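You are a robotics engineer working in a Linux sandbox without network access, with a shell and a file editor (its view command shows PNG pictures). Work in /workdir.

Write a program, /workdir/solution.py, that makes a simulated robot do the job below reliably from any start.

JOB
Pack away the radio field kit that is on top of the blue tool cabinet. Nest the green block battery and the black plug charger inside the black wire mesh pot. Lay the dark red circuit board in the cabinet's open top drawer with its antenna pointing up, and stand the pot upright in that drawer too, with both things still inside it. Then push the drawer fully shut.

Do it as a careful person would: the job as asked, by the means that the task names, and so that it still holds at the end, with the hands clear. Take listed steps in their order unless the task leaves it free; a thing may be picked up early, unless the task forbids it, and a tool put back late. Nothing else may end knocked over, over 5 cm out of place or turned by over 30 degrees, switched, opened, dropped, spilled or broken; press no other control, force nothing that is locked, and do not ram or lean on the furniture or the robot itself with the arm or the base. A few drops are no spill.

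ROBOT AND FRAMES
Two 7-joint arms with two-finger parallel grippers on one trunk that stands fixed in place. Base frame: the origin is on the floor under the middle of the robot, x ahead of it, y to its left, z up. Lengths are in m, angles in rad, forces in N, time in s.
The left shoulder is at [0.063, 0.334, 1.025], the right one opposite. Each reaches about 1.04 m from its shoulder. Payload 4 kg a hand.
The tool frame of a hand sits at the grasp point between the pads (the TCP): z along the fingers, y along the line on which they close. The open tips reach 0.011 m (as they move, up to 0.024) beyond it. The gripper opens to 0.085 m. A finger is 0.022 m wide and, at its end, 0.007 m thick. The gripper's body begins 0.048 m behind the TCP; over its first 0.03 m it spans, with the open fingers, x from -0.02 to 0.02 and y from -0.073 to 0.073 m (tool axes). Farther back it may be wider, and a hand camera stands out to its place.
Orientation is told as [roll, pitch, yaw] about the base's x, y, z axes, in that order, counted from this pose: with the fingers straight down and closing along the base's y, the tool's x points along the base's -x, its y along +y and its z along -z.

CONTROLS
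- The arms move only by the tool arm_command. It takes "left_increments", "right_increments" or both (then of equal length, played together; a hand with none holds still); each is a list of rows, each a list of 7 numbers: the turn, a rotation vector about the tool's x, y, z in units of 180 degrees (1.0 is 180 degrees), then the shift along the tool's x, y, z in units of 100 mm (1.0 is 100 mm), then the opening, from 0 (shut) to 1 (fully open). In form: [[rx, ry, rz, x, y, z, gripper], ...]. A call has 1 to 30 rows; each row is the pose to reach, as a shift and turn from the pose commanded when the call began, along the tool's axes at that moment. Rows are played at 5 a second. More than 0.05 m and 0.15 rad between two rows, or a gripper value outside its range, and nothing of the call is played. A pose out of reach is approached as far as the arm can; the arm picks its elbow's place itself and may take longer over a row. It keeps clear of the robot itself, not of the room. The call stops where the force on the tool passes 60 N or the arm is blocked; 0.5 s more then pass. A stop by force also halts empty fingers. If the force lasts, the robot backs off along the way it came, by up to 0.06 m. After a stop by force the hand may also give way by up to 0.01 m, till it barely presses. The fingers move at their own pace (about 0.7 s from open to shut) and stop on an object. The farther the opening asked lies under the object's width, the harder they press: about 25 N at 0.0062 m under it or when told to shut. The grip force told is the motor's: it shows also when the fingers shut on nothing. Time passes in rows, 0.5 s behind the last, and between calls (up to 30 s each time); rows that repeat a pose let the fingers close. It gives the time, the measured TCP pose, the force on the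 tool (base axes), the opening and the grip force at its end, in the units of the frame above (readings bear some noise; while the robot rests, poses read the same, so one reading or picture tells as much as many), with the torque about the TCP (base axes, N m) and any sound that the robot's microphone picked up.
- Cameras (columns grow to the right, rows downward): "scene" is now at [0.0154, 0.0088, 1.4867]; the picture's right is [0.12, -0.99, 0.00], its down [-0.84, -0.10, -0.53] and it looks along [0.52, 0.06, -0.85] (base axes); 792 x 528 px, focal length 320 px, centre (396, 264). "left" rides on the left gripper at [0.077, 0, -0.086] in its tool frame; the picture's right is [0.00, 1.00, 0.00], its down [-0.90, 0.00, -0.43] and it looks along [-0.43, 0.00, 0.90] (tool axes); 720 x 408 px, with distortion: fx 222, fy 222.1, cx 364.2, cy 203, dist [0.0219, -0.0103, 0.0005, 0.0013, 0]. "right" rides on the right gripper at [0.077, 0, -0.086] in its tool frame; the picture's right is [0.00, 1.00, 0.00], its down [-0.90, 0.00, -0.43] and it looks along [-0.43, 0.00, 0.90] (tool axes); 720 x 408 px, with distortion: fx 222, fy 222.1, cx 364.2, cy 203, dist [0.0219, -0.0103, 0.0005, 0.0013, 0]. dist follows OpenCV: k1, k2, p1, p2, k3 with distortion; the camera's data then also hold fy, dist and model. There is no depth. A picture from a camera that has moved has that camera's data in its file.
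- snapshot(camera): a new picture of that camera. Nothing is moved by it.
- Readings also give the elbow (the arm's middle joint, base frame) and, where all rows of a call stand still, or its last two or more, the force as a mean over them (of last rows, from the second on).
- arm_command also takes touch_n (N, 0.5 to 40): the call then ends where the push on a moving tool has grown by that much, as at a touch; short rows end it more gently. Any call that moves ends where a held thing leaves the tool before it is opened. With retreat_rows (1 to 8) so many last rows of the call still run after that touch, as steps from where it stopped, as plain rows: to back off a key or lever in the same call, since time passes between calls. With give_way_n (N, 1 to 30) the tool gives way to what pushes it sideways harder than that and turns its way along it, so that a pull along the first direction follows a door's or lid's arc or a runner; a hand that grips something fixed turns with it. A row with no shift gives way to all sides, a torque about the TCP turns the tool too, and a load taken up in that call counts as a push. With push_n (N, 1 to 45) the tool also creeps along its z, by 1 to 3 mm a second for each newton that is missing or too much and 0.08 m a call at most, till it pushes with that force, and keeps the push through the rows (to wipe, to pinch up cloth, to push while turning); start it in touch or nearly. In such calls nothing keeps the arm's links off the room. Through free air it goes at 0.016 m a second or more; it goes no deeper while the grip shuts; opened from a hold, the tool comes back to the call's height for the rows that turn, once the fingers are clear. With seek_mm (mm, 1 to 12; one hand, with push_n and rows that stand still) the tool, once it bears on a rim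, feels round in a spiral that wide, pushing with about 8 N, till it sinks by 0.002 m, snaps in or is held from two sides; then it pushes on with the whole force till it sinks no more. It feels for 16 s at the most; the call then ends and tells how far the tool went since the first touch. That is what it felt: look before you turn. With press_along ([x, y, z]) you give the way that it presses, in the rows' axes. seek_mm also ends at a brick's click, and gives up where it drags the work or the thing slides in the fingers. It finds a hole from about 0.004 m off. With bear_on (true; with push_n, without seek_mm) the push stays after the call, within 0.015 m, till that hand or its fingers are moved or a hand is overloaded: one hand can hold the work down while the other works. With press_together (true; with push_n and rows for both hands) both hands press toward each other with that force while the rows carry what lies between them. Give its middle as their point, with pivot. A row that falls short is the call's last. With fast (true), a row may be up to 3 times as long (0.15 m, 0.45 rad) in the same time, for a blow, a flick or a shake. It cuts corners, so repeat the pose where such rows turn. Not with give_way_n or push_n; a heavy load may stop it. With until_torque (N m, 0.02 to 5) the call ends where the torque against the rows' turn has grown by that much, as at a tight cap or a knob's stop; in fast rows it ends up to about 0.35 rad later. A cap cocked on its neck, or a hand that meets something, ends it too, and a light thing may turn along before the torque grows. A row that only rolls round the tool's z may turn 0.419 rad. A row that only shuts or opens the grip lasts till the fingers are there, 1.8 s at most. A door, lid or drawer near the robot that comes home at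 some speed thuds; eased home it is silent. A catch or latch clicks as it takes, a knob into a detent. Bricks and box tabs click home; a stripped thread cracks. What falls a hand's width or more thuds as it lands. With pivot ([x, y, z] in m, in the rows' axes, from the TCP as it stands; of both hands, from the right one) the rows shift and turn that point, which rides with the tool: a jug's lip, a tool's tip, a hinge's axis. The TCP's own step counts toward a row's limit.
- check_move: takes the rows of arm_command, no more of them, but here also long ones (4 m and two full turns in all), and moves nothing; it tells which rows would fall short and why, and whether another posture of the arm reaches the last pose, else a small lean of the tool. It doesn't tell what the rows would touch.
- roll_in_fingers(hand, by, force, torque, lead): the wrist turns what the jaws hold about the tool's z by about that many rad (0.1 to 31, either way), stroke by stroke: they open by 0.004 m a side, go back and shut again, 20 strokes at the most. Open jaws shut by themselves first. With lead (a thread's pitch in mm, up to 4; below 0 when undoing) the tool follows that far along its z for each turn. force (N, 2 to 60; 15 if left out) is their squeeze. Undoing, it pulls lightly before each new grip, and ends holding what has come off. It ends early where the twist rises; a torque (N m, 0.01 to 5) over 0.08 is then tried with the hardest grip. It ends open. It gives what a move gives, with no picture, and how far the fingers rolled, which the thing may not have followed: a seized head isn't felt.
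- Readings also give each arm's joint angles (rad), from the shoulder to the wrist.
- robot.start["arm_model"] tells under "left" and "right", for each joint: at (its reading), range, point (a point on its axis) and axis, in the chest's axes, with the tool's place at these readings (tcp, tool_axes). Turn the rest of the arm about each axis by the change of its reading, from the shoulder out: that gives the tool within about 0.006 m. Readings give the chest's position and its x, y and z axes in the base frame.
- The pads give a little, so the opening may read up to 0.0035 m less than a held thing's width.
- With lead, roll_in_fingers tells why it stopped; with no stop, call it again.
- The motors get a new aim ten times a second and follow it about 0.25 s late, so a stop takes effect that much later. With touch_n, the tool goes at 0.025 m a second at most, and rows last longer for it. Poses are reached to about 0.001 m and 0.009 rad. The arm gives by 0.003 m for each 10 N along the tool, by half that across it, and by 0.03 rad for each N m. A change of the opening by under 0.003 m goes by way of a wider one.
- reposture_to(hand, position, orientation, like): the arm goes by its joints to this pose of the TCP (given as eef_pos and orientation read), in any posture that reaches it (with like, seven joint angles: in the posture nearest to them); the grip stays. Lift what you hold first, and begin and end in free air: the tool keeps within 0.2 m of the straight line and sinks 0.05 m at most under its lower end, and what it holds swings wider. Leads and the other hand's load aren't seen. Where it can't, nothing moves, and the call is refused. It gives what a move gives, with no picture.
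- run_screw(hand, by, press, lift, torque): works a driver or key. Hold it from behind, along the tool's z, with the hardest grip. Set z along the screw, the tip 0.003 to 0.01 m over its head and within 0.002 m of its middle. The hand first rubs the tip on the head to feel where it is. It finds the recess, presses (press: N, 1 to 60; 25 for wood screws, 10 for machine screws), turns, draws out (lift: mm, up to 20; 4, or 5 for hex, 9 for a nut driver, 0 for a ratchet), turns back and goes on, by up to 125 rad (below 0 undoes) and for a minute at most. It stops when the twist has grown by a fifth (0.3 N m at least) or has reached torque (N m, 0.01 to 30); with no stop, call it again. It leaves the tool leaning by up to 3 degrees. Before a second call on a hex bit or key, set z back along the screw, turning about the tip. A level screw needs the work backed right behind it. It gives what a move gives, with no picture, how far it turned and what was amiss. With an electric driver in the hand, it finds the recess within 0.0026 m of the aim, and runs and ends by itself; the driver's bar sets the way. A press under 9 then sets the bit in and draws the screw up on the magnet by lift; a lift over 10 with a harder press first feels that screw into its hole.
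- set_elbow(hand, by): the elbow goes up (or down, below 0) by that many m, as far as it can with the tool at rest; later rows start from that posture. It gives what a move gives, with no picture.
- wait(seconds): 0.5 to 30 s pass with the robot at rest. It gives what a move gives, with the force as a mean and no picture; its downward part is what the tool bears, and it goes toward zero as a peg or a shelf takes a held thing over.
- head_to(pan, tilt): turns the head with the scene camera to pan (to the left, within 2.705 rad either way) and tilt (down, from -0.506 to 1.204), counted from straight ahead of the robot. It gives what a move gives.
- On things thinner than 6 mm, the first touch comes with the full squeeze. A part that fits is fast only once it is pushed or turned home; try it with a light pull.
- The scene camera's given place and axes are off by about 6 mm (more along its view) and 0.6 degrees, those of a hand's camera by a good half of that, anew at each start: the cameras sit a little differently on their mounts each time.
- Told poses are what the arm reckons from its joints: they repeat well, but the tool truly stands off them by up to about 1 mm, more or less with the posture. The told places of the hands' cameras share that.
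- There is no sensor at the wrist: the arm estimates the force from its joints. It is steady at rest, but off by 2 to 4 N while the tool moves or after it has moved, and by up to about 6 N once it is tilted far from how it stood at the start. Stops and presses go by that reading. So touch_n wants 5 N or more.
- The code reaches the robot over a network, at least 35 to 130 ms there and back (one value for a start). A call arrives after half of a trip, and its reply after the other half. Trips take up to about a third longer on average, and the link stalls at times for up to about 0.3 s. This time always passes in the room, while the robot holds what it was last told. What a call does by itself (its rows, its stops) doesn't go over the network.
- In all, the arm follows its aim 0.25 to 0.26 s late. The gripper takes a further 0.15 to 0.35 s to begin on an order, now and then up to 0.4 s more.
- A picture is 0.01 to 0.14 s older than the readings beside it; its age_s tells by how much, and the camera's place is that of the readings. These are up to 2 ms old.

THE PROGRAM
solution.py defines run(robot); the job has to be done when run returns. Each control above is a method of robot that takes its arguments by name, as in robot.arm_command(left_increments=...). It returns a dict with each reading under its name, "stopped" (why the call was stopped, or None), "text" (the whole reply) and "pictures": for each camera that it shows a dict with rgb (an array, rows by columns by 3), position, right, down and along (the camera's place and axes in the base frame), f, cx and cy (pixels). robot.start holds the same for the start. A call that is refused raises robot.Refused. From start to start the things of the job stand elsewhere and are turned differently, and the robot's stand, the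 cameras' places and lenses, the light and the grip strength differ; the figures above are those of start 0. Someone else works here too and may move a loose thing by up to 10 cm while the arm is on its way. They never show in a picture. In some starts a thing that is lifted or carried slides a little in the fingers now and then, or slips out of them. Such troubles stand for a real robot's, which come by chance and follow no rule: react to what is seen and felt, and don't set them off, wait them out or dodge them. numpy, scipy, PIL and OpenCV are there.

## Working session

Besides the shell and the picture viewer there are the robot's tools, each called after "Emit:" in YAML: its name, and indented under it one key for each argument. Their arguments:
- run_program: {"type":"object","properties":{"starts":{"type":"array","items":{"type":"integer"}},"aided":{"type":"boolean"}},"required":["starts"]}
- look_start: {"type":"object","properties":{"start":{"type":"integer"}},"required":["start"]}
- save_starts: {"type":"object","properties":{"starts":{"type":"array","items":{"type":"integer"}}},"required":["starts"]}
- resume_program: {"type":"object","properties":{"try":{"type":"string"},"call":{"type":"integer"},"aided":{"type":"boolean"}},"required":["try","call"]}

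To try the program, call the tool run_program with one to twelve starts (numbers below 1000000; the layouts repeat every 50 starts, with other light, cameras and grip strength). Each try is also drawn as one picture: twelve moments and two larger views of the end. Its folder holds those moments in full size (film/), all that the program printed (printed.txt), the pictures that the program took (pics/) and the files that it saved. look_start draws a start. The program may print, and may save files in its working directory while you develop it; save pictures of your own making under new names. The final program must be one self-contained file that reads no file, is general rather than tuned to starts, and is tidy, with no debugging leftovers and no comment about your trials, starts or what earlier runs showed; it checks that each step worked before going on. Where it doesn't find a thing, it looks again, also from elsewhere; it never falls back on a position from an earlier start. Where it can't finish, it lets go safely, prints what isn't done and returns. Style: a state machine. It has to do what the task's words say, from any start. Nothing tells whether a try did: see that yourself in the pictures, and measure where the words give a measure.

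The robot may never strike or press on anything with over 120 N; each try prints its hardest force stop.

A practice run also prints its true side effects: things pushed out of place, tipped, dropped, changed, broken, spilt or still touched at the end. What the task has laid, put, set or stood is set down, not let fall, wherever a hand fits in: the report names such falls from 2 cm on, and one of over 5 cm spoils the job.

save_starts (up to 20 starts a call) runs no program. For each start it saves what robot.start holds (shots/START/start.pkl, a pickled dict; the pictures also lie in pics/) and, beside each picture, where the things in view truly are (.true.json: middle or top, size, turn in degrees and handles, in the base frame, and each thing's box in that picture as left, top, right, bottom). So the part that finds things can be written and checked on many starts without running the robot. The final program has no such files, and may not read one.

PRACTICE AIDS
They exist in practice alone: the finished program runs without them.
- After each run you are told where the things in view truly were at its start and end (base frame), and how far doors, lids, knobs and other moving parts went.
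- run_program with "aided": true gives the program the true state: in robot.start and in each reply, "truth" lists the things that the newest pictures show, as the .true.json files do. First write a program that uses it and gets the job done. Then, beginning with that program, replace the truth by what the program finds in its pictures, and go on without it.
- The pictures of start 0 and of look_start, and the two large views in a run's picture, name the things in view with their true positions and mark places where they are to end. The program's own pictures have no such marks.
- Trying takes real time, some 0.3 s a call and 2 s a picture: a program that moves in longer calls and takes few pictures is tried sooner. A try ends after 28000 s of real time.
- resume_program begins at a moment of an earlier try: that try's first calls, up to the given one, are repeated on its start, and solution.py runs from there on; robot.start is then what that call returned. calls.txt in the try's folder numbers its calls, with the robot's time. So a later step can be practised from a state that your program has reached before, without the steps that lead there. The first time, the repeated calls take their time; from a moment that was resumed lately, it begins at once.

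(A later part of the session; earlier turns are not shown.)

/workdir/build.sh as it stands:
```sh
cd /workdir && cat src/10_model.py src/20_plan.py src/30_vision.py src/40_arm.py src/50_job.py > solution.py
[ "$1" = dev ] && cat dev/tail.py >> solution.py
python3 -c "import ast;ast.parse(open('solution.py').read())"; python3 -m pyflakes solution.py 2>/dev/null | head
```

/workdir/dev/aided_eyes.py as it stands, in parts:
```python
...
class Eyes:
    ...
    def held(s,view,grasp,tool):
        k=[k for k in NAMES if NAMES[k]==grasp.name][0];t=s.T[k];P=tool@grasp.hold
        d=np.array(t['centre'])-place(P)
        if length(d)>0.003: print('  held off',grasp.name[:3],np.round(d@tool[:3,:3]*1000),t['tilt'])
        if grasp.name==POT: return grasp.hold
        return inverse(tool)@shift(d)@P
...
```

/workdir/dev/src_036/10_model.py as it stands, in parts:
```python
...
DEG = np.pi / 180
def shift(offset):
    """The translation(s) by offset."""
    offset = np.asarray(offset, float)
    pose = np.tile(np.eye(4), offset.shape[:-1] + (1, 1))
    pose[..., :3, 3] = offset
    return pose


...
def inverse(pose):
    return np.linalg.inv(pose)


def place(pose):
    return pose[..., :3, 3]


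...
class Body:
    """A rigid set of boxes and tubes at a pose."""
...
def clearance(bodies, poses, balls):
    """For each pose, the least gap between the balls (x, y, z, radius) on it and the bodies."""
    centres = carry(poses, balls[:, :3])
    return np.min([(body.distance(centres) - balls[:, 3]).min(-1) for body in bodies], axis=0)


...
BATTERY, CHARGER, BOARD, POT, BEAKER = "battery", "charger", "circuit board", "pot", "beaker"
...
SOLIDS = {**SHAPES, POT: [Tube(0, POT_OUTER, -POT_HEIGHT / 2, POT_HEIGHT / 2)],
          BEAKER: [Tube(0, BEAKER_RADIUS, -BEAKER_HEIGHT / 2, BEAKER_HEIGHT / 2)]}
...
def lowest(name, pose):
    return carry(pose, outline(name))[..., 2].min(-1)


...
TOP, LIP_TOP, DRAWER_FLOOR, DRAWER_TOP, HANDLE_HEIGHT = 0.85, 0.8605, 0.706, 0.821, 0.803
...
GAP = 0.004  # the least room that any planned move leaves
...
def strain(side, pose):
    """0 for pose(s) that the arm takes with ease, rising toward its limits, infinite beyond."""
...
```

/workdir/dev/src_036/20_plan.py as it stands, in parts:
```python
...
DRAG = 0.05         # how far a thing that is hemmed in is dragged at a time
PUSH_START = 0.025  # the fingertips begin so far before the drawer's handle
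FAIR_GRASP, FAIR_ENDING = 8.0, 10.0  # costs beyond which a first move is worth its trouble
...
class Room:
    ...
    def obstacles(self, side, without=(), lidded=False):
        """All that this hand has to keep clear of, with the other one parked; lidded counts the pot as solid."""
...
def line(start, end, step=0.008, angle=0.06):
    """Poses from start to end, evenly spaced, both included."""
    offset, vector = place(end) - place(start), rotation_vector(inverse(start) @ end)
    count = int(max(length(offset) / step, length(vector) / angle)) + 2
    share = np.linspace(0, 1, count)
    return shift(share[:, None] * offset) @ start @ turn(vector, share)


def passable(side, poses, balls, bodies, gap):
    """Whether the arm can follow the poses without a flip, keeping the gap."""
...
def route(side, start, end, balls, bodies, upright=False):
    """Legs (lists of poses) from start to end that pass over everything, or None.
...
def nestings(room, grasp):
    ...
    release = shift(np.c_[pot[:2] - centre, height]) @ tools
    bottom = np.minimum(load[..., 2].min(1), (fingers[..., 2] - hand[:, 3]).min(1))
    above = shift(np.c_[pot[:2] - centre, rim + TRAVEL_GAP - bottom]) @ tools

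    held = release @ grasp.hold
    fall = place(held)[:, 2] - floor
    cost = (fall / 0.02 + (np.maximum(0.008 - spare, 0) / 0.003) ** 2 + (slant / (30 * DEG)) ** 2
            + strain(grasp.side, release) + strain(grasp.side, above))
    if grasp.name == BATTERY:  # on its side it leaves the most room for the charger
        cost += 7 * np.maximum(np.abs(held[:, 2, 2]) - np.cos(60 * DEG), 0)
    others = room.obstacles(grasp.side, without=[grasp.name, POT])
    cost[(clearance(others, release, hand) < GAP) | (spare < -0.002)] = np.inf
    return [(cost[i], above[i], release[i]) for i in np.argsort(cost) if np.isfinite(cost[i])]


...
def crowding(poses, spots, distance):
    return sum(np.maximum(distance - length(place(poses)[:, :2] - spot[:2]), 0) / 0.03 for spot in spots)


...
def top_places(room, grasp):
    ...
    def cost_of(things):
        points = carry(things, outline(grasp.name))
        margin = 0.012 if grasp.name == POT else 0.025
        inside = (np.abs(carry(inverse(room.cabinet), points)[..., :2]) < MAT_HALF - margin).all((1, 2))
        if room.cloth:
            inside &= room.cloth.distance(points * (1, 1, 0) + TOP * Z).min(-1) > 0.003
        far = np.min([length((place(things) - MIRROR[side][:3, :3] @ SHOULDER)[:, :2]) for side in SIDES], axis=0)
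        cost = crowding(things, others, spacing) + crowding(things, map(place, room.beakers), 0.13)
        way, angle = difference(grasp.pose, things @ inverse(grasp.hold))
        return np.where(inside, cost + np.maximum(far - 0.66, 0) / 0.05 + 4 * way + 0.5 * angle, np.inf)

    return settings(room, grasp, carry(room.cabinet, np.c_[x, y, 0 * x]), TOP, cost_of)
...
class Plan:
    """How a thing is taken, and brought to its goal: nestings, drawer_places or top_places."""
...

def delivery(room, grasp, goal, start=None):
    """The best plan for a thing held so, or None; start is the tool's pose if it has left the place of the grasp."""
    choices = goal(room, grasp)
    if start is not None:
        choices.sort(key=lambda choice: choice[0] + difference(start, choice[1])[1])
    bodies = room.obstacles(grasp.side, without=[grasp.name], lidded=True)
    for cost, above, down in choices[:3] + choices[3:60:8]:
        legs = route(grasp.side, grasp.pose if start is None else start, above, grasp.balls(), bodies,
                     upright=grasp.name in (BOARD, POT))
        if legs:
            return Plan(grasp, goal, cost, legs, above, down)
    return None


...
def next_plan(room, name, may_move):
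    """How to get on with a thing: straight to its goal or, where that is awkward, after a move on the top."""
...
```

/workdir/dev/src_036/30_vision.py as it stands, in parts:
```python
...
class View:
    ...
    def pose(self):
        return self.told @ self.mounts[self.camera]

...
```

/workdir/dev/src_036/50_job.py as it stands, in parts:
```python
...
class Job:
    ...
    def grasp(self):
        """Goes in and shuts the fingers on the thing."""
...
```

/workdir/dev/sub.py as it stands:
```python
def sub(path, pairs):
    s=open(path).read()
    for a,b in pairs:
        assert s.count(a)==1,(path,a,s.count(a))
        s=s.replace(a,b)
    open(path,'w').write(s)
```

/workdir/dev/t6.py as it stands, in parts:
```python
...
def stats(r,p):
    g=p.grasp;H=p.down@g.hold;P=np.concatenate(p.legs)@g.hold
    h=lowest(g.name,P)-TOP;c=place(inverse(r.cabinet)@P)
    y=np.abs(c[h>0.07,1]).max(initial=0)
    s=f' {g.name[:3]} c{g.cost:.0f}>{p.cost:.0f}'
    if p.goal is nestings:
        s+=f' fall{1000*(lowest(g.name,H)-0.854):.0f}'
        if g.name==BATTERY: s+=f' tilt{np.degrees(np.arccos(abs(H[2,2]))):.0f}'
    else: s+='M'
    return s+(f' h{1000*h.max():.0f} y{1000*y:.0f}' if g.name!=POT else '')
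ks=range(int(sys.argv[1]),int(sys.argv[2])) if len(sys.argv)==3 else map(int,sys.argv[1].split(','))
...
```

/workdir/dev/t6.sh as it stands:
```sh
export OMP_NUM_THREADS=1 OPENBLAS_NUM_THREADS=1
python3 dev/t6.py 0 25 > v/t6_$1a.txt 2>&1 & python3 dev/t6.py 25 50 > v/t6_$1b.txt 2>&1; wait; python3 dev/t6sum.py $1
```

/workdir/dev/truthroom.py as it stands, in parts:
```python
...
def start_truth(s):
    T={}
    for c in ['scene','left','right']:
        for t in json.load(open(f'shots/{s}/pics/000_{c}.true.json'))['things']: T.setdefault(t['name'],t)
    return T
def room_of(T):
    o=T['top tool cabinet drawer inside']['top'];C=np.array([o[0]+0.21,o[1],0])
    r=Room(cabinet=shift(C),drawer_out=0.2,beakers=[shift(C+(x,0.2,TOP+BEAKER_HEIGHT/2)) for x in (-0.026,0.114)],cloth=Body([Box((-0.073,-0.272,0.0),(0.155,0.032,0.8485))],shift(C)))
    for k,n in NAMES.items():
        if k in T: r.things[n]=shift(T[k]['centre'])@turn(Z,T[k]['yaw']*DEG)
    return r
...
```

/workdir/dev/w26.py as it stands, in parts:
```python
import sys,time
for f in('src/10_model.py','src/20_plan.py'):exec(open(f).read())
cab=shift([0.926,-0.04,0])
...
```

```bash
cd /workdir && cat > /tmp/ed.py <<'E'
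import sys;sys.path.insert(0,'dev')
from sub import sub
sub('src/20_plan.py',[('''    if grasp.name == BATTERY:  # on its side it leaves the most room for the charger
        cost += 7 * np.maximum(np.abs(held[:, 2, 2]) - np.cos(60 * DEG), 0)
''','''    if grasp.name == BATTERY:  # let go aslant, it comes to lie on its side and leaves the most room for the charger
        tilt = np.arccos(np.minimum(np.abs(held[:, 2, 2]), 1))
        cost += (np.maximum(55 * DEG - tilt, 0) / (12 * DEG)) ** 2
'''),
('''        cost = crowding(things, others, spacing) + crowding(things, map(place, room.beakers), 0.13)
''','''        cost = crowding(things, others, spacing) + crowding(things, map(place, room.beakers), 0.13)
        if grasp.name != POT:
            cost += np.maximum(np.abs(place(inverse(room.cabinet) @ things)[:, 1]) - WELL_INSIDE, 0) / 0.015
'''),
('''PUSH_START = 0.025  #''','''WELL_INSIDE = 0.19  # so far to either side of the cabinet's middle, what falls is unlikely to bounce off it
PUSH_START = 0.025  #''')])
sub('dev/t6.py',[("s+(f' h{1000*h.max():.0f} y{1000*y:.0f}'","s+(f' h{1000*h.max():.0f} Y{1000*abs(c[0,1]):.0f} y{1000*y:.0f}'")])
E
python3 /tmp/ed.py; sh dev/t6.sh new; grep -hE 'tilt([0-9]|[12][0-9]) |fall(5[5-9]|[67])| y(2[89]|3)[0-9]' v/t6_new?.txt
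```

```text
new 50 NONE 0 moves 16 cpu 6.8
 tilt<38 []
 fall [40.  49.2 59. ] y high [171.5  232.25 285.9  324.  ] n y>220: 32 h [128. 139. 143.]
3 15s  bat c0>10 fall59 tilt45 h139 Y53 y94 | cha c2>11 fall58 h138 Y199 y199 |
8 4s  bat c0>4 fall29 tilt41 h138 Y51 y51 | cha c8>5 fall34 h138 Y297 y297 |
10 2s  bat c1>9 fall52 tilt55 h138 Y276 y304 | cha c0>9 fall44 h142 Y205 y205 |
11 3s  bat c0>4 fall33 tilt45 h138 Y291 y291 | cha c0>5 fall28 h140 Y204 y204 |
12 41s  bat c0>3 fall27 tilt45 h138 Y131 y131 | cha c11>1M h128 Y291 y320 | cha c0>6 fall32 h138 Y180 y180 |
23 6s  bat c28>6M h118 Y121 y180 | bat c0>6 fall44 tilt45 h138 Y180 y272 | cha c0>10 fall55 h138 Y244 y244 |
24 3s  bat c0>5 fall33 tilt38 h138 Y292 y292 | cha c2>6 fall32 h138 Y99 y201 |
28 9s  bat c0>4 fall35 tilt49 h140 Y126 y126 | cha c11>1M h128 Y302 y297 | cha c0>5 fall27 h139 Y180 y180 |
33 4s  bat c0>6 fall36 tilt41 h138 Y270 y324 | cha c0>7 fall44 h138 Y204 y204 |
36 10s  bat c4>7 fall46 tilt55 h138 Y93 y114 | cha c20>3M h128 Y284 y284 | cha c0>8 fall33 h140 Y180 y180 |
37 4s  bat c0>5 fall34 tilt42 h140 Y289 y289 | cha c2>8 fall45 h128 Y120 y80 |
38 3s  bat c0>5 fall34 tilt41 h138 Y63 y63 | cha c1>8 fall45 h141 Y288 y288 |
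40 4s  bat c0>5 fall35 tilt42 h140 Y76 y76 | cha c0>5 fall27 h138 Y286 y286 |
46 4s  bat c0>6 fall43 tilt46 h141 Y285 y285 | cha c3>8 fall48 h143 Y147 y147 |
47 4s  bat c0>5 fall41 tilt47 h138 Y204 y204 | cha c0>6 fall27 h141 Y291 y291 |
48 7s  bat c2>4 fall40 tilt49 h148 Y85 y90 | cha c8>2M h128 Y303 y303 | cha c0>8 fall47 h143 Y180 y180 |
```

```bash
cd /workdir && cat > /tmp/ed.py <<'E'
import sys;sys.path.insert(0,'dev')
from sub import sub
sub('src/20_plan.py',[('''        cost += (np.maximum(55 * DEG - tilt, 0) / (12 * DEG)) ** 2
''','''        cost += (np.maximum(55 * DEG - tilt, 0) / (12 * DEG)) ** 2
        cost += (np.maximum(lowest(BATTERY, held) - floor - 0.045, 0) / 0.004) ** 2
'''),
('''PUSH_START = 0.025  #''','''ASTRAY = 0.10       # so far a loose thing may have been moved since it was last seen
PUSH_START = 0.025  #'''),
('''def delivery(room, grasp, goal, start=None):
''','''def lead_inward(room, grasp, bodies):
    """The way from the grasp, low over the mat, in from the cabinet's side as far as there is room for that."""
    aside = place(inverse(room.cabinet) @ grasp.pose @ grasp.hold)[1]
    lifted, balls, pot = shift(0.025 * Z) @ grasp.pose, grasp.balls(), Body(SOLIDS[POT], room.things[POT])
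    up = line(grasp.pose, lifted)
    for distance in np.arange(abs(aside) - WELL_INSIDE, 0.015, -0.015):
        way = line(lifted, shift(-np.sign(aside) * distance * room.cabinet[:3, 1]) @ lifted)
        if (passable(grasp.side, up[1:], balls, bodies, GAP) and passable(grasp.side, way, balls, bodies, 3 * GAP)
                and clearance([pot], way, balls).min() > ASTRAY):
            return np.concatenate([up, way])
    return grasp.pose[None]


def delivery(room, grasp, goal, start=None):
'''),
('''    for cost, above, down in choices[:3] + choices[3:60:8]:
        legs = route(grasp.side, grasp.pose if start is None else start, above, grasp.balls(), bodies,
                     upright=grasp.name in (BOARD, POT))
        if legs:
            return Plan(grasp, goal, cost, legs, above, down)
    return None
''','''    upright = grasp.name in (BOARD, POT)
    if start is not None:
        beginnings = [start[None]]
    else:
        lead = grasp.pose[None] if upright else lead_inward(room, grasp, bodies)
        beginnings = [lead] + [lead[:1]] * (len(lead) > 1)
    for (cost, above, down), lead in product(choices[:3] + choices[3:60:8], beginnings):
        legs = route(grasp.side, lead[-1], above, grasp.balls(), bodies, upright)
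        if legs:
            return Plan(grasp, goal, cost, [np.concatenate([lead, legs[0]]), *legs[1:]], above, down)
    return None
''')])
E
python3 /tmp/ed.py; awk 'length>120 {print FILENAME": "FNR}' src/*.py; sh dev/t6.sh n2; grep -hE 'tilt([0-9]|[12][0-9]|3[0-7]) |fall(5[0-9]|[67][0-9]) tilt| y(2[5-9]|3)[0-9]' v/t6_n2?.txt | sed -E 's/ h1[0-9]+//g'
```

```text
n2 50 NONE 0 moves 17 cpu 9.0
 tilt<38 [(10, 35), (42, 36)]
 fall [39.5 46.  55. ] y high [171.5 217.  270.7 324. ] n y>220: 24 h [128. 139. 143.]
8 5s  bat c0>4 fall29 tilt41 Y51 y51 | cha c8>5 fall34 Y297 y297 |
10 3s  bat c0>10 fall44 tilt35 Y276 y276 | cha c0>9 fall44 Y205 y205 |
11 4s  bat c0>4 fall33 tilt45 Y291 y291 | cha c0>5 fall28 Y204 y204 |
12 51s  bat c0>3 fall27 tilt45 Y131 y131 | cha c11>1M Y291 y320 | cha c0>6 fall32 Y180 y180 |
15 4s  bat c0>4 fall33 tilt47 Y274 y274 | cha c3>8 fall54 Y128 y128 |
21 4s  bat c0>6 fall45 tilt51 Y94 y94 | cha c0>7 fall32 Y255 y255 |
23 8s  bat c28>6M Y121 y180 | bat c0>6 fall44 tilt45 Y180 y272 | cha c0>10 fall55 Y244 y190 |
24 4s  bat c0>5 fall33 tilt38 Y292 y292 | cha c2>6 fall32 Y99 y201 |
28 7s  bat c0>4 fall35 tilt49 Y126 y126 | cha c11>1M Y302 y297 | cha c0>5 fall27 Y180 y180 |
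33 4s  bat c0>6 fall36 tilt41 Y270 y324 | cha c0>7 fall44 Y204 y204 |
36 14s  bat c4>7 fall46 tilt55 Y93 y114 | cha c20>3M Y284 y284 | cha c0>8 fall33 Y180 y180 |
37 6s  bat c0>5 fall34 tilt42 Y289 y289 | cha c2>8 fall45 Y120 y80 |
38 4s  bat c0>5 fall34 tilt41 Y63 y63 | cha c1>8 fall45 Y288 y250 |
41 4s  bat c1>5 fall40 tilt48 Y73 y165 | cha c2>8 fall43 Y259 y259 |
42 10s  bat c0>9 fall44 tilt36 Y140 y140 | cha c18>2M Y83 y180 | cha c0>8 fall33 Y180 y180 |
48 9s  bat c2>4 fall40 tilt49 Y85 y90 | cha c8>2M Y303 y303 | cha c0>8 fall47 Y180 y180 |
```

```bash
cd /workdir && cat > dev/t7.py <<'E'
import sys
for f in('src/10_model.py','src/20_plan.py','dev/truthroom.py'):exec(open(f).read())
for k,n in ((8,CHARGER),(10,BATTERY),(11,BATTERY),(15,BATTERY),(19,CHARGER),(21,CHARGER),(24,BATTERY),(33,BATTERY),(37,BATTERY),(41,CHARGER),(48,CHARGER)):
    r=room_of(start_truth(k))
    if n==CHARGER: del r.things[BATTERY];r.nested.add(BATTERY)
    g=next_plan(r,n,lambda t:True).grasp;B=r.obstacles(g.side,without=[n],lidded=True);lifted=shift(0.025*Z)@g.pose;b=g.balls()
    way=line(lifted,shift(-0.05*Y)@lifted);up=line(g.pose,lifted)
    nm=['furn','trunk','bk1','bk2','park']+[t[:3] for t in r.things if t!=n]+['cloth']
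    print(k,n[:3],np.round(place(inverse(r.cabinet)@r.things[n])[:2],2),'up',round(1000*clearance(B,up[1:],b).min()),'lead',len(lead_inward(r,g,B)),{m:round(1000*clearance([x],way,b).min()) for m,x in zip(nm,B) if clearance([x],way,b).min()<0.12},np.isfinite(strain(g.side,way)).all())
E
python3 dev/t7.py
```

```text
8 cha [-0.17  0.29] up 3 lead 1 {'furn': 20, 'bk1': 78, 'park': 35} True
10 bat [-0.05  0.28] up 10 lead 1 {'furn': 29, 'bk1': -7, 'bk2': 114, 'cha': 49} True
11 bat [-0.06  0.29] up 10 lead 1 {'furn': 21, 'bk1': -4, 'park': 111, 'cha': 43} True
15 bat [-0.1   0.27] up 10 lead 1 {'furn': 29, 'bk1': 29, 'cha': 52, 'pot': 46} True
19 cha [-0.18  0.24] up 10 lead 11 {'furn': 26, 'bk1': 67, 'pot': 91} True
21 cha [-0.17  0.26] up 10 lead 1 {'furn': 28, 'bk1': 65, 'pot': 65} True
24 bat [-0.07  0.29] up 10 lead 1 {'furn': 23, 'bk1': 6, 'cha': 109, 'pot': 14} True
33 bat [-0.03  0.27] up 10 lead 1 {'furn': 29, 'bk1': -25, 'bk2': 80, 'cha': 59} True
37 bat [-0.18  0.29] up 10 lead 1 {'furn': 24, 'bk1': 87, 'cha': 88, 'pot': 60} True
41 cha [-0.15  0.26] up 10 lead 1 {'furn': 29, 'bk1': 57, 'park': 104, 'pot': -27} True
48 cha [-0.03  0.3 ] up 1 lead 1 {'furn': 19, 'bk1': -14, 'bk2': 85} True
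```

```bash
cd /workdir && cp dev/src_036/20_plan.py src/20_plan.py && cat > /tmp/ed.py <<'E'
import sys;sys.path.insert(0,'dev')
from sub import sub
sub('src/20_plan.py',[('''    if grasp.name == BATTERY:  # on its side it leaves the most room for the charger
        cost += 7 * np.maximum(np.abs(held[:, 2, 2]) - np.cos(60 * DEG), 0)
''','''    if grasp.name == BATTERY:  # let go low and aslant, it comes to lie on its side and leaves room for the charger
        tilt, drop = np.arccos(np.minimum(np.abs(held[:, 2, 2]), 1)), lowest(BATTERY, held) - floor
        cost += (np.maximum(55 * DEG - tilt, 0) / (12 * DEG)) ** 2 + (np.maximum(drop - 0.045, 0) / 0.004) ** 2
'''),
('''        cost = crowding(things, others, spacing) + crowding(things, map(place, room.beakers), 0.13)
''','''        cost = crowding(things, others, spacing) + crowding(things, map(place, room.beakers), 0.13)
        if grasp.name != POT:
            cost += np.maximum(np.abs(place(inverse(room.cabinet) @ things)[:, 1]) - WELL_INSIDE, 0) / 0.015
'''),
('''PUSH_START = 0.025  #''','''WELL_INSIDE = 0.19  # a small thing is best set down no farther than this to either side of the cabinet's middle
PUSH_START = 0.025  #''')])
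E
python3 /tmp/ed.py; awk 'length>120 {print FILENAME": "FNR}' src/*.py; diff src/20_plan.py dev/src_036/20_plan.py; sh dev/t6.sh n3; grep -hE 'M' v/t6_n3?.txt | sed -E 's/ h1[0-9]+//g; s/ [Yy][0-9]+//g'
```

```text
10d9
< WELL_INSIDE = 0.19  # a small thing is best set down no farther than this to either side of the cabinet's middle
285,287c284,285
<     if grasp.name == BATTERY:  # let go low and aslant, it comes to lie on its side and leaves room for the charger
<         tilt, drop = np.arccos(np.minimum(np.abs(held[:, 2, 2]), 1)), lowest(BATTERY, held) - floor
<         cost += (np.maximum(55 * DEG - tilt, 0) / (12 * DEG)) ** 2 + (np.maximum(drop - 0.045, 0) / 0.004) ** 2
---
>     if grasp.name == BATTERY:  # on its side it leaves the most room for the charger
>         cost += 7 * np.maximum(np.abs(held[:, 2, 2]) - np.cos(60 * DEG), 0)
347,348d344
<         if grasp.name != POT:
<             cost += np.maximum(np.abs(place(inverse(room.cabinet) @ things)[:, 1]) - WELL_INSIDE, 0) / 0.015
n3 50 NONE 0 moves 17 cpu 7.9
 tilt<38 [(10, 35), (42, 36)]
 fall [39.5 46.  55. ] y high [171.5  232.25 284.9  324.  ] n y>220: 32 h [128. 139. 143.]
1 13s  bat c11>5M | bat c0>5 fall41 tilt47 | cha c6>5 fall27 |
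3 16s  pot c2>5M | bat c0>5 fall33 tilt47 | cha c2>7 fall45 |
9 6s  pot c1>3M | bat c0>6 fall41 tilt46 | cha c2>7 fall42 |
12 48s  bat c0>3 fall27 tilt45 | cha c11>1M | cha c0>6 fall32 |
13 13s  bat c0>5 fall34 tilt47 | cha c12>5M | cha c0>6 fall31 |
18 14s  bat c12>5M | bat c0>4 fall33 tilt47 | cha c0>9 fall46 |
22 9s  pot c1>5M | bat c0>8 fall46 tilt43 | cha c2>10 fall54 |
23 9s  bat c28>6M | bat c0>6 fall44 tilt45 | cha c0>10 fall55 |
25 13s  bat c23>3M | bat c0>5 fall40 tilt52 | cha c3>8 fall42 |
28 10s  bat c0>4 fall35 tilt49 | cha c11>1M | cha c0>5 fall27 |
32 15s  bat c11>3M | bat c0>4 fall34 tilt47 | cha c5>10 fall52 |
36 12s  bat c4>7 fall46 tilt55 | cha c20>3M | cha c0>8 fall33 |
42 9s  bat c0>9 fall44 tilt36 | cha c18>2M | cha c0>8 fall33 |
44 39s  pot c1>2M | bat c12>8M | bat c0>6 fall39 tilt43 | cha c2>6 fall27 h203 |
45 9s  pot c2>3M | bat c4>5 fall40 tilt49 | cha c3>8 fall42 |
48 10s  bat c2>4 fall40 tilt49 | cha c8>2M | cha c0>8 fall47 |
```

```bash
cd /workdir && export OMP_NUM_THREADS=1 OPENBLAS_NUM_THREADS=1
timeout 570 python3 dev/fuzz3.py 200 235 > v/f3e.txt 2>&1 & timeout 570 python3 dev/fuzz3.py 235 270 > v/f3f.txt 2>&1; wait; cat v/f3e.txt v/f3f.txt | grep -c OK; grep -v OK v/f3e.txt v/f3f.txt; cat v/f3[ef].txt | grep -E 'c(2[5-9]|[3-9][0-9])>|>(1[5-9]|[2-9][0-9])|drag|M.*M.*M' | cut -c1-200; sh build.sh; cp -r src dev/src_038; md5sum solution.py
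```

```text
63
223 OK 15s  bat26 c28>6M bat18 c0>6 [shove cha True] cha36 c0>10 cir22 c3>2 [shove pot True] pot4 c2>1
0b53dc34f44902750a26b3a09f6d8c7c  solution.py
```

Emit:
run_program:
  starts: [9003,9006,9010,9012,9019,9022,9030,9036,9042,9048]

```text
start 9003: the program ran to its end; ended at 631 s after 383 calls; force stops 0; side effects: pen pot tipped; pen pot was dropped, not set down; pen pot was let fall 10 cm into its place; picture: runs/038_start9003/film.png
truly, at the start (base frame, m): block battery middle [0.751, -0.043, 0.874], turned 8.0 degrees; pen pot middle [0.913, 0.105, 0.899], turned -177.0 degrees; plug charger middle [0.682, 0.209, 0.862], turned 140.0 degrees; dark red radio development board middle [0.744, -0.197, 0.858], turned 159.0 degrees; top tool cabinet drawer inside top [0.666, 0.01, 0.706], turned -90.0 degrees; top tool cabinet drawer middle [0.569, 0.01, 0.741], slid to 0.2 (shut 0.0, open 0.375); stub antenna middle [0.722, -0.146, 0.896], turned 159.0 degrees
truly, at the end (base frame, m): block battery middle [0.751, -0.043, 0.874], turned 8.0 degrees; pen pot middle [0.832, 0.04, 0.893], turned 146.0 degrees; plug charger middle [0.682, 0.209, 0.862], turned 140.0 degrees; dark red radio development board middle [0.744, -0.197, 0.858], turned 159.0 degrees; top tool cabinet drawer inside top [0.666, 0.01, 0.706], turned -90.0 degrees; top tool cabinet drawer middle [0.569, 0.01, 0.741], slid to 0.2 (shut 0.0, open 0.375); TARE key middle [0.611, 0.447, 0.822], slid to -0.0 (shut 0.0, open 0.002)
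truly, parts that move: top tool cabinet drawer slides from 0 (shut) to 375 (open) mm: 200 at the start, 200 to 200 on the way, 200 at the end; TARE key slides from 0 (shut) to 2 (open) mm: -0 at the start, -0 to -0 on the way, -0 at the end; hot plate switch turns from -12 (shut) to 12 (open) degrees: -12 at the start, -12 to -12 on the way, -12 at the end; hot plate heat knob turns from -120 (shut) to 120 (open) degrees: -0 at the start, -0 to -0 on the way, -0 at the end
CARRY: the left arm did not get through: stopped in row 3 (left hand): the held thing left the tool; the commanded pose is now the measured one
TAKE_STOCK: the pot is not to be seen
TAKE_STOCK: the pot is not to be seen
TAKE_STOCK: the pot is not to be seen
TAKE_STOCK: the pot is not to be seen
TAKE_STOCK: the pot is not to be seen
TAKE_STOCK: the pot is not to be seen
TAKE_STOCK: the pot is not to be seen
TAKE_STOCK: the pot is not to be seen
TAKE_STOCK: the pot is not to be seen
TAKE_STOCK: the pot is not to be seen
TAKE_STOCK: the pot is not to be seen
TAKE_STOCK: the pot is not to be seen
Not done: the battery is not in the pot; the charger is not in the pot; the circuit board is not in the drawer; the pot is not in the drawer; the drawer is not shut.

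start 9006: the program ran to its end; ended at 406 s after 193 calls; force stops 0; side effects: none; picture: runs/038_start9006/film.png
truly, at the start (base frame, m): block battery middle [0.783, 0.085, 0.874], turned 116.0 degrees; pen pot middle [0.65, -0.015, 0.899], turned -104.0 degrees; plug charger middle [0.672, 0.204, 0.862], turned 58.0 degrees; dark red radio development board middle [0.665, -0.299, 0.858], turned 89.0 degrees; top tool cabinet drawer inside top [0.616, -0.04, 0.706], turned -90.0 degrees; top tool cabinet drawer middle [0.519, -0.04, 0.741], slid to 0.2 (shut 0.0, open 0.375); TARE key middle [0.561, 0.397, 0.822], slid to -0.0 (shut 0.0, open 0.002); empty beaker middle [0.8, 0.16, 0.897], turned -90.0 degrees
truly, at the end (base frame, m): block battery middle [0.735, -0.011, 0.719], turned 93.0 degrees; pen pot middle [0.74, -0.006, 0.755], turned -90.0 degrees; plug charger middle [0.739, -0.004, 0.74], turned -140.0 degrees; dark red radio development board middle [0.709, -0.213, 0.714], turned 180.0 degrees; top tool cabinet drawer middle [0.719, -0.04, 0.741], slid to -0.0 (shut 0.0, open 0.375); TARE key middle [0.561, 0.397, 0.822], slid to -0.0 (shut 0.0, open 0.002)
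truly, parts that move: top tool cabinet drawer slides from 0 (shut) to 375 (open) mm: 200 at the start, -0 to 200 on the way, -0 at the end; TARE key slides from 0 (shut) to 2 (open) mm: -0 at the start, -0 to -0 on the way, -0 at the end; hot plate switch turns from -12 (shut) to 12 (open) degrees: -12 at the start, -12 to -12 on the way, -12 at the end; hot plate heat knob turns from -120 (shut) to 120 (open) degrees: -0 at the start, -0 to -0 on the way, -0 at the end; hot plate cooling rotor turns from 0 (shut) to 360 (open) degrees: 0 at the start, 0 to 0 on the way, 0 at the end
CARRY: the right arm did not get through: stopped in row 3 (right hand): the held thing left the tool; the commanded pose is now the measured one
The battery is in the pot.
The charger is in the pot.
The circuit board is in the drawer.
The pot is in the drawer.
The drawer is shut, and the job is done.

start 9010: the program ran to its end; ended at 350 s after 165 calls; force stops 0; side effects: none; picture: runs/038_start9010/film.png
truly, at the start (base frame, m): block battery middle [0.871, 0.236, 0.874], turned -135.0 degrees; pen pot middle [0.787, 0.005, 0.899], turned 164.0 degrees; plug charger middle [0.78, 0.165, 0.862], turned 136.0 degrees; dark red radio development board middle [0.773, -0.251, 0.858], turned 148.0 degrees; top tool cabinet drawer inside top [0.716, -0.04, 0.706], turned -90.0 degrees; top tool cabinet drawer middle [0.619, -0.04, 0.741], slid to 0.2 (shut 0.0, open 0.375); TARE key middle [0.661, 0.397, 0.822], slid to -0.0 (shut 0.0, open 0.002)
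truly, at the end (base frame, m): block battery middle [0.839, 0.056, 0.735], turned 165.0 degrees; pen pot middle [0.841, 0.033, 0.755], turned -163.0 degrees; plug charger middle [0.855, 0.021, 0.777], turned -81.0 degrees; dark red radio development board middle [0.808, -0.179, 0.714], turned 177.0 degrees; top tool cabinet drawer middle [0.819, -0.04, 0.741], slid to -0.0 (shut 0.0, open 0.375)
truly, parts that move: top tool cabinet drawer slides from 0 (shut) to 375 (open) mm: 200 at the start, -0 to 200 on the way, -0 at the end; TARE key slides from 0 (shut) to 2 (open) mm: -0 at the start, -0 to -0 on the way, -0 at the end; hot plate switch turns from -12 (shut) to 12 (open) degrees: -12 at the start, -12 to -12 on the way, -12 at the end; hot plate heat knob turns from -120 (shut) to 120 (open) degrees: -0 at the start, -0 to -0 on the way, -0 at the end; hot plate cooling rotor turns from 0 (shut) to 360 (open) degrees: 0 at the start, 0 to 0 on the way, 0 at the end; second tool cabinet drawer slides from 0 (shut) to 375 (open) mm: 0 at the start, 0 to 0 on the way, 0 at the end
The battery is in the pot.
The charger is in the pot.
The circuit board is in the drawer.
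GRASP: the fingers did not get the pot
The pot is in the drawer.
The drawer is shut, and the job is done.

start 9012: the program ran to its end; ended at 392 s after 172 calls; force stops 0; side effects: none; picture: runs/038_start9012/film.png
truly, at the start (base frame, m): block battery middle [0.736, 0.041, 0.874], turned 87.0 degrees; pen pot middle [0.642, -0.109, 0.899], turned -105.0 degrees; plug charger middle [0.81, 0.202, 0.862], turned 66.0 degrees; dark red radio development board middle [0.637, -0.273, 0.858], turned -3.0 degrees; top tool cabinet drawer inside top [0.566, -0.09, 0.706], turned -90.0 degrees; top tool cabinet drawer middle [0.469, -0.09, 0.741], slid to 0.2 (shut 0.0, open 0.375)
truly, at the end (base frame, m): top tool cabinet drawer middle [0.669, -0.09, 0.741], slid to -0.0 (shut 0.0, open 0.375); TARE key middle [0.511, 0.347, 0.822], slid to -0.0 (shut 0.0, open 0.002); parts scale middle [0.565, 0.385, 0.811], turned -90.0 degrees
truly, parts that move: top tool cabinet drawer slides from 0 (shut) to 375 (open) mm: 200 at the start, -0 to 200 on the way, -0 at the end; TARE key slides from 0 (shut) to 2 (open) mm: -0 at the start, -0 to -0 on the way, -0 at the end; hot plate switch turns from -12 (shut) to 12 (open) degrees: -12 at the start, -12 to -12 on the way, -12 at the end; hot plate heat knob turns from -120 (shut) to 120 (open) degrees: -0 at the start, -0 to -0 on the way, -0 at the end; hot plate cooling rotor turns from 0 (shut) to 360 (open) degrees: 0 at the start, 0 to 0 on the way, 0 at the end; BTN1 button slides from 0 (shut) to 1 (open) mm: -0 at the start, -0 to -0 on the way, -0 at the end; BTN0 button slides from 0 (shut) to 1 (open) mm: -0 at the start, -0 to -0 on the way, -0 at the end
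The battery is in the pot.
The charger is on a handier spot.
The charger is in the pot.
The circuit board is in the drawer.
The pot is in the drawer.
The drawer is shut, and the job is done.

start 9019: the program ran to its end; ended at 293 s after 136 calls; force stops 0; side effects: none; picture: runs/038_start9019/film.png
truly, at the start (base frame, m): block battery middle [0.75, 0.25, 0.874], turned 73.0 degrees; pen pot middle [0.717, 0.044, 0.899], turned 124.0 degrees; plug charger middle [0.697, 0.255, 0.862], turned -83.0 degrees; dark red radio development board middle [0.733, -0.268, 0.858], turned 91.0 degrees; top tool cabinet drawer inside top [0.666, 0.01, 0.706], turned -90.0 degrees; top tool cabinet drawer middle [0.569, 0.01, 0.741], slid to 0.2 (shut 0.0, open 0.375); stub antenna middle [0.772, -0.229, 0.896], turned 91.0 degrees; radio module middle [0.764, -0.242, 0.867], turned 91.0 degrees
truly, at the end (base frame, m): top tool cabinet drawer middle [0.769, 0.01, 0.741], slid to -0.0 (shut 0.0, open 0.375); TARE key middle [0.611, 0.447, 0.822], slid to -0.0 (shut 0.0, open 0.002)
truly, parts that move: top tool cabinet drawer slides from 0 (shut) to 375 (open) mm: 200 at the start, -0 to 200 on the way, -0 at the end; TARE key slides from 0 (shut) to 2 (open) mm: -0 at the start, -0 to -0 on the way, -0 at the end; hot plate switch turns from -12 (shut) to 12 (open) degrees: -12 at the start, -12 to -12 on the way, -12 at the end; hot plate heat knob turns from -120 (shut) to 120 (open) degrees: -0 at the start, -0 to -0 on the way, -0 at the end; hot plate cooling rotor turns from 0 (shut) to 360 (open) degrees: 0 at the start, 0 to 0 on the way, 0 at the end; second tool cabinet drawer slides from 0 (shut) to 375 (open) mm: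 0 at the start, 0 to 0 on the way, 0 at the end
The battery is in the pot.
The charger is in the pot.
The circuit board is in the drawer.
The pot is in the drawer.
The drawer is shut, and the job is done.

start 9022: the program ran to its end; ended at 449 s after 214 calls; force stops 0; side effects: none; picture: runs/038_start9022/film.png
truly, at the start (base frame, m): block battery middle [0.859, 0.027, 0.874], turned 174.0 degrees; pen pot middle [0.767, 0.029, 0.899], turned 8.0 degrees; plug charger middle [0.815, 0.198, 0.862], turned 101.0 degrees; dark red radio development board middle [0.782, -0.241, 0.858], turned 81.0 degrees; top tool cabinet drawer inside top [0.716, -0.04, 0.706], turned -90.0 degrees; top tool cabinet drawer middle [0.619, -0.04, 0.741], slid to 0.2 (shut 0.0, open 0.375); TARE key middle [0.661, 0.397, 0.822], slid to -0.0 (shut 0.0, open 0.002)
truly, at the end (base frame, m): block battery middle [0.838, -0.02, 0.724], turned 40.0 degrees; pen pot middle [0.84, -0.004, 0.755], turned 29.0 degrees; plug charger middle [0.843, 0.01, 0.741], turned 36.0 degrees; dark red radio development board middle [0.823, -0.215, 0.714], turned 156.0 degrees; top tool cabinet drawer middle [0.819, -0.04, 0.741], slid to -0.0 (shut 0.0, open 0.375)
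truly, parts that move: top tool cabinet drawer slides from 0 (shut) to 375 (open) mm: 200 at the start, -0 to 200 on the way, -0 at the end; TARE key slides from 0 (shut) to 2 (open) mm: -0 at the start, -0 to -0 on the way, -0 at the end; hot plate switch turns from -12 (shut) to 12 (open) degrees: -12 at the start, -12 to -12 on the way, -12 at the end; hot plate heat knob turns from -120 (shut) to 120 (open) degrees: -0 at the start, -0 to -0 on the way, -0 at the end; hot plate cooling rotor turns from 0 (shut) to 360 (open) degrees: 0 at the start, 0 to 0 on the way, 0 at the end; second tool cabinet drawer slides from 0 (shut) to 375 (open) mm: 0 at the start, 0 to 0 on the way, 0 at the end
The pot is on a handier spot.
CARRY: the left arm did not get through: stopped in row 10 (left hand): the held thing left the tool; the commanded pose is now the measured one
The battery is in the pot.
The charger is in the pot.
The circuit board is in the drawer.
The pot is in the drawer.
The drawer is shut, and the job is done.

start 9030: the program ran to its end; ended at 438 s after 187 calls; force stops 0; side effects: none; picture: runs/038_start9030/film.png
truly, at the start (base frame, m): block battery middle [0.821, -0.034, 0.874], turned -76.0 degrees; pen pot middle [0.698, -0.001, 0.899], turned 102.0 degrees; plug charger middle [0.599, 0.141, 0.862], turned -98.0 degrees; dark red radio development board middle [0.588, -0.127, 0.858], turned -180.0 degrees; top tool cabinet drawer inside top [0.566, -0.09, 0.706], turned -90.0 degrees; top tool cabinet drawer middle [0.469, -0.09, 0.741], slid to 0.2 (shut 0.0, open 0.375); stub antenna middle [0.55, -0.087, 0.896], turned -180.0 degrees; radio module middle [0.563, -0.096, 0.867], turned -180.0 degrees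; TARE key middle [0.511, 0.347, 0.822], slid to -0.0 (shut 0.0, open 0.002); empty beaker middle [0.75, 0.11, 0.897], turned -90.0 degrees; parts scale middle [0.565, 0.385, 0.811], turned -90.0 degrees
truly, at the end (base frame, m): top tool cabinet drawer middle [0.669, -0.09, 0.741], slid to -0.0 (shut 0.0, open 0.375); TARE key middle [0.511, 0.347, 0.822], slid to -0.0 (shut 0.0, open 0.002); parts scale middle [0.565, 0.385, 0.811], turned -90.0 degrees; purple pasted board middle [0.565, 0.54, 0.801], turned -78.0 degrees
truly, parts that move: top tool cabinet drawer slides from 0 (shut) to 375 (open) mm: 200 at the start, -0 to 200 on the way, -0 at the end; TARE key slides from 0 (shut) to 2 (open) mm: -0 at the start, -0 to -0 on the way, -0 at the end; hot plate switch turns from -12 (shut) to 12 (open) degrees: -12 at the start, -12 to -12 on the way, -12 at the end; hot plate heat knob turns from -120 (shut) to 120 (open) degrees: -0 at the start, -0 to -0 on the way, -0 at the end; hot plate cooling rotor turns from 0 (shut) to 360 (open) degrees: 0 at the start, 0 to 0 on the way, 0 at the end
The battery is in the pot.
The charger has been moved.
The charger is in the pot.
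The circuit board is in the drawer.
CARRY: the left arm did not get through: stopped in row 2 (left hand): the held thing left the tool; the commanded pose is now the measured one
The pot is in the drawer.
The drawer is shut, and the job is done.

start 9036: the program ran to its end; ended at 442 s after 210 calls; force stops 0; side effects: none; picture: runs/038_start9036/film.png
truly, at the start (base frame, m): block battery middle [0.883, 0.052, 0.874], turned 137.0 degrees; pen pot middle [0.762, -0.057, 0.899], turned -52.0 degrees; plug charger middle [0.919, 0.248, 0.862], turned 6.0 degrees; dark red radio development board middle [0.776, -0.224, 0.858], turned 86.0 degrees; top tool cabinet drawer inside top [0.716, -0.04, 0.706], turned -90.0 degrees; top tool cabinet drawer middle [0.619, -0.04, 0.741], slid to 0.2 (shut 0.0, open 0.375)
truly, at the end (base frame, m): block battery middle [0.847, 0.005, 0.735], turned -171.0 degrees; pen pot middle [0.841, 0.027, 0.755], turned -40.0 degrees; plug charger middle [0.836, 0.035, 0.728], turned -173.0 degrees; dark red radio development board middle [0.807, -0.179, 0.714], turned 146.0 degrees; top tool cabinet drawer middle [0.819, -0.04, 0.741], slid to -0.0 (shut 0.0, open 0.375)
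truly, parts that move: top tool cabinet drawer slides from 0 (shut) to 375 (open) mm: 200 at the start, -0 to 200 on the way, -0 at the end; TARE key slides from 0 (shut) to 2 (open) mm: -0 at the start, -0 to -0 on the way, -0 at the end; hot plate switch turns from -12 (shut) to 12 (open) degrees: -12 at the start, -12 to -12 on the way, -12 at the end; hot plate heat knob turns from -120 (shut) to 120 (open) degrees: -0 at the start, -0 to -0 on the way, -0 at the end; hot plate cooling rotor turns from 0 (shut) to 360 (open) degrees: 0 at the start, 0 to 0 on the way, 0 at the end; second tool cabinet drawer slides from 0 (shut) to 375 (open) mm: 0 at the start, 0 to 0 on the way, 0 at the end
CARRY: the battery is no longer in the fingers
SET_DOWN: the left arm did not get through: stopped in row 1 (left hand): the held thing left the tool; the commanded pose is now the measured one
The charger is in the pot.
The circuit board is in the drawer.
The pot is in the drawer.
The drawer is shut, and the job is done.

start 9042: the program ran to its end; ended at 619 s after 307 calls; force stops 0; side effects: none; picture: runs/038_start9042/film.png
truly, at the start (base frame, m): block battery middle [0.768, 0.1, 0.874], turned 90.0 degrees; pen pot middle [0.789, -0.05, 0.899], turned 70.0 degrees; plug charger middle [0.906, 0.041, 0.862], turned -61.0 degrees; dark red radio development board middle [0.802, -0.27, 0.858], turned 4.0 degrees; top tool cabinet drawer inside top [0.716, -0.04, 0.706], turned -90.0 degrees; top tool cabinet drawer middle [0.619, -0.04, 0.741], slid to 0.2 (shut 0.0, open 0.375)
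truly, at the end (base frame, m): block battery middle [0.854, 0.023, 0.726], turned 165.0 degrees; pen pot middle [0.841, 0.027, 0.755], turned 84.0 degrees; plug charger middle [0.829, 0.028, 0.731], turned 110.0 degrees; dark red radio development board middle [0.819, -0.179, 0.714], turned 139.0 degrees; top tool cabinet drawer middle [0.819, -0.04, 0.741], slid to -0.0 (shut 0.0, open 0.375)
truly, parts that move: top tool cabinet drawer slides from 0 (shut) to 375 (open) mm: 200 at the start, -0 to 200 on the way, -0 at the end; TARE key slides from 0 (shut) to 2 (open) mm: -0 at the start, -0 to -0 on the way, -0 at the end; hot plate switch turns from -12 (shut) to 12 (open) degrees: -12 at the start, -12 to -12 on the way, -12 at the end; hot plate heat knob turns from -120 (shut) to 120 (open) degrees: -0 at the start, -0 to -0 on the way, -0 at the end; hot plate cooling rotor turns from 0 (shut) to 360 (open) degrees: 0 at the start, 0 to 0 on the way, 0 at the end
The battery is in the pot.
The charger is on a handier spot.
CARRY: the left arm did not get through: stopped in row 11 (left hand): the held thing left the tool; the commanded pose is now the measured one
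The charger is in the pot.
The circuit board is in the drawer.
CARRY: the right arm did not get through: stopped in row 1 (right hand): the held thing left the tool; the commanded pose is now the measured one
CARRY: the right arm did not get through: stopped in row 9 (right hand): the held thing left the tool; the commanded pose is now the measured one
The pot is in the drawer.
The drawer is shut, and the job is done.

start 9048: the program ran to its end; ended at 355 s after 161 calls; force stops 0; side effects: none; picture: runs/038_start9048/film.png
truly, at the start (base frame, m): block battery middle [0.94, 0.045, 0.874], turned -126.0 degrees; pen pot middle [0.749, -0.039, 0.899], turned 108.0 degrees; plug charger middle [0.896, 0.261, 0.862], turned 159.0 degrees; dark red radio development board middle [0.796, -0.171, 0.858], turned 173.0 degrees; top tool cabinet drawer inside top [0.716, -0.04, 0.706], turned -90.0 degrees; top tool cabinet drawer middle [0.619, -0.04, 0.741], slid to 0.2 (shut 0.0, open 0.375)
truly, at the end (base frame, m): block battery middle [0.862, 0.06, 0.724], turned 121.0 degrees; pen pot middle [0.842, 0.064, 0.755], turned 126.0 degrees; plug charger middle [0.831, 0.067, 0.759], turned 164.0 degrees; dark red radio development board middle [0.822, -0.143, 0.714], turned 157.0 degrees; top tool cabinet drawer middle [0.819, -0.04, 0.741], slid to -0.0 (shut 0.0, open 0.375)
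truly, parts that move: top tool cabinet drawer slides from 0 (shut) to 375 (open) mm: 200 at the start, -0 to 200 on the way, -0 at the end; TARE key slides from 0 (shut) to 2 (open) mm: -0 at the start, -0 to -0 on the way, -0 at the end; hot plate switch turns from -12 (shut) to 12 (open) degrees: -12 at the start, -12 to -12 on the way, -12 at the end; hot plate heat knob turns from -120 (shut) to 120 (open) degrees: -0 at the start, -0 to -0 on the way, -0 at the end; hot plate cooling rotor turns from 0 (shut) to 360 (open) degrees: 0 at the start, 0 to 0 on the way, 0 at the end; fourth tool cabinet drawer slides from 0 (shut) to 375 (open) mm: 0 at the start, 0 to 0 on the way, 0 at the end
The battery is in the pot.
The charger is on a handier spot.
The charger is in the pot.
The circuit board is in the drawer.
The pot is in the drawer.
The drawer is shut, and the job is done.
```

```bash
cd /workdir; ls runs/038_start9003/pics/*.png | sed 's/.*\///' | head -16 | tr '\n' ' '; echo; sed -n 22,42p runs/038_start9003/calls.txt | tr '\n' ';'; echo
cat > dev/t8.py <<'E'
# t8.py a b : whole job; heights of the load over the mat on the way
import sys,os
S=os.environ.get('SRC','src')
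for f in(S+'/10_model.py',S+'/20_plan.py','dev/truthroom.py'):exec(open(f).read())
ks=range(int(sys.argv[1]),int(sys.argv[2])) if len(sys.argv)==3 else map(int,sys.argv[1].split(','))
for k in ks:
    r=room_of(start_truth(k));out='';t=time.time()
    for n in (BATTERY,CHARGER,BOARD,POT):
        moves=Counter()
        while True:
            p=next_plan(r,n,lambda t:moves[t]<2)
            if not p: out+=' NONE';break
            g=p.grasp;P=np.concatenate(p.legs);h=lowest(g.name,P@g.hold)-TOP
            gap=clearance([b for b in r.obstacles(g.side,without=[g.name],lidded=True)[1:] if b is not r.cloth],p.legs[1],g.balls()).min()
            out+=f" {g.name[:3]}{'M'*(p.goal is top_places)} c{g.cost:.0f}>{p.cost:.0f} h{1000*h.max():.0f} g{min(1000*gap,99):.0f}"
            if p.goal is nestings and n==BATTERY: out+=f' tilt{np.degrees(np.arccos(abs((p.down@g.hold)[2,2]))):.0f} fall{1000*(lowest(n,p.down@g.hold)-0.854):.0f}'
            out+=' |'
            if p.goal is nestings: del r.things[n];r.nested.add(n);break
            r.things[g.name]=p.down@g.hold
            if p.goal is drawer_places: break
            moves[g.name]+=1
    print(k,f'{time.time()-t:.0f}s',out,flush=True)
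E
cat > dev/t8sum.py <<'E'
import sys,re,numpy as np
for tag in sys.argv[1:]:
    L=(open(f'v/t8_{tag}a.txt').read()+open(f'v/t8_{tag}b.txt').read()).splitlines()
    print(tag,len(L),'NONE',sum('NONE' in l for l in L),'tilt<38',[(int(l.split()[0]),int(m)) for l in L for m in re.findall(r'tilt(\d+)',l) if int(m)<38])
    for k in ('batM','chaM','potM','cirM','cir','pot'):
        r=[(int(l.split()[0]),int(h),int(g)) for l in L for h,g in re.findall(rf' {k} c\d+>\d+ h(\d+) g(-?\d+)',l)]
        print(' ',k,len(r),'higher than 45:',[x for x in r if x[1]>45] if k[:3] in('pot','cir') else sum(x[1]>45 for x in r),'least gap',min([x[2] for x in r],default=0))
E
cat > dev/t8.sh <<'E'
export OMP_NUM_THREADS=1 OPENBLAS_NUM_THREADS=1
python3 dev/t8.py 0 25 > v/t8_$1a.txt 2>&1 & python3 dev/t8.py 25 50 > v/t8_$1b.txt 2>&1; wait; python3 dev/t8sum.py $1
E
sh dev/t8.sh cur
```

```text
000_left.png 000_right.png 000_scene.png 006_scene.png 011_right.png 016_right.png 024_left.png 029_left.png 033_left.png 037_left.png 053_right.png 057_right.png 062_right.png 070_left.png 074_left.png 079_left.png 
22 46.3 s snapshot;23 68.0 s arm_command;24 69.8 s arm_command;25 69.9 s snapshot;26 72.1 s arm_command;27 73.6 s arm_command;28 73.7 s snapshot;29 76.8 s arm_command;30 78.9 s arm_command;31 80.1 s arm_command;32 83.5 s arm_command;33 84.7 s arm_command;34 85.9 s arm_command;35 87.1 s arm_command;36 88.2 s arm_command;37 93.1 s arm_command;38 94.3 s arm_command;39 96.1 s arm_command;40 97.9 s arm_command;41 98.0 s snapshot;42 99.2 s arm_command;
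cur 50 NONE 0 tilt<38 [(10, 35), (42, 36)]
  batM 6 higher than 45: 6 least gap 30
  chaM 6 higher than 45: 6 least gap 32
  potM 5 higher than 45: [(3, 130, 33), (45, 130, 38)] least gap 33
  cirM 0 higher than 45: [] least gap 0
  cir 50 higher than 45: [(0, 50, 34), (1, 50, 59), (2, 50, 70), (3, 50, 99), (4, 50, 40), (5, 50, 99), (6, 50, 98), (7, 130, 32), (8, 50, 83), (9, 50, 99), (10, 50, 99), (11, 130, 36), (12, 50, 46), (13, 50, 99), (14, 50, 99), (15, 50, 99), (16, 50, 78), (17, 50, 99), (18, 50, 99), (19, 50, 99), (20, 130, 31), (21, 50, 99), (22, 50, 60), (23, 50, 53), (24, 50, 99), (25, 50, 99), (26, 50, 84), (27, 50, 31), (28, 50, 89), (29, 50, 99), (30, 112, 37), (31, 50, 66), (32, 50, 83), (33, 50, 54), (34, 50, 53), (35, 50, 99), (36, 50, 43), (37, 50, 49), (38, 50, 70), (39, 50, 41), (40, 60, 35), (41, 50, 99), (42, 50, 73), (43, 50, 61), (44, 50, 99), (45, 50, 83), (46, 50, 99), (47, 50, 97), (48, 120, 30), (49, 50, 87)] least gap 30
  pot 50 higher than 45: [(0, 50, 99), (1, 50, 99), (2, 50, 99), (3, 50, 51), (4, 50, 99), (5, 50, 31), (6, 50, 99), (7, 50, 99), (8, 50, 99), (9, 50, 68), (10, 50, 99), (11, 50, 99), (12, 50, 99), (13, 50, 66), (14, 50, 80), (15, 50, 99), (16, 50, 99), (17, 130, 33), (18, 50, 87), (19, 50, 99), (20, 50, 99), (21, 50, 34), (22, 50, 99), (23, 50, 99), (24, 50, 72), (25, 50, 99), (26, 50, 99), (27, 50, 99), (28, 50, 99), (29, 50, 99), (30, 50, 44), (31, 50, 99), (32, 50, 99), (33, 50, 99), (34, 50, 99), (35, 50, 99), (36, 50, 99), (37, 50, 99), (38, 50, 99), (39, 50, 99), (40, 50, 99), (41, 50, 42), (42, 50, 99), (43, 50, 99), (44, 50, 99), (45, 50, 99), (46, 50, 99), (47, 50, 99), (48, 50, 99), (49, 50, 99)] least gap 31
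```

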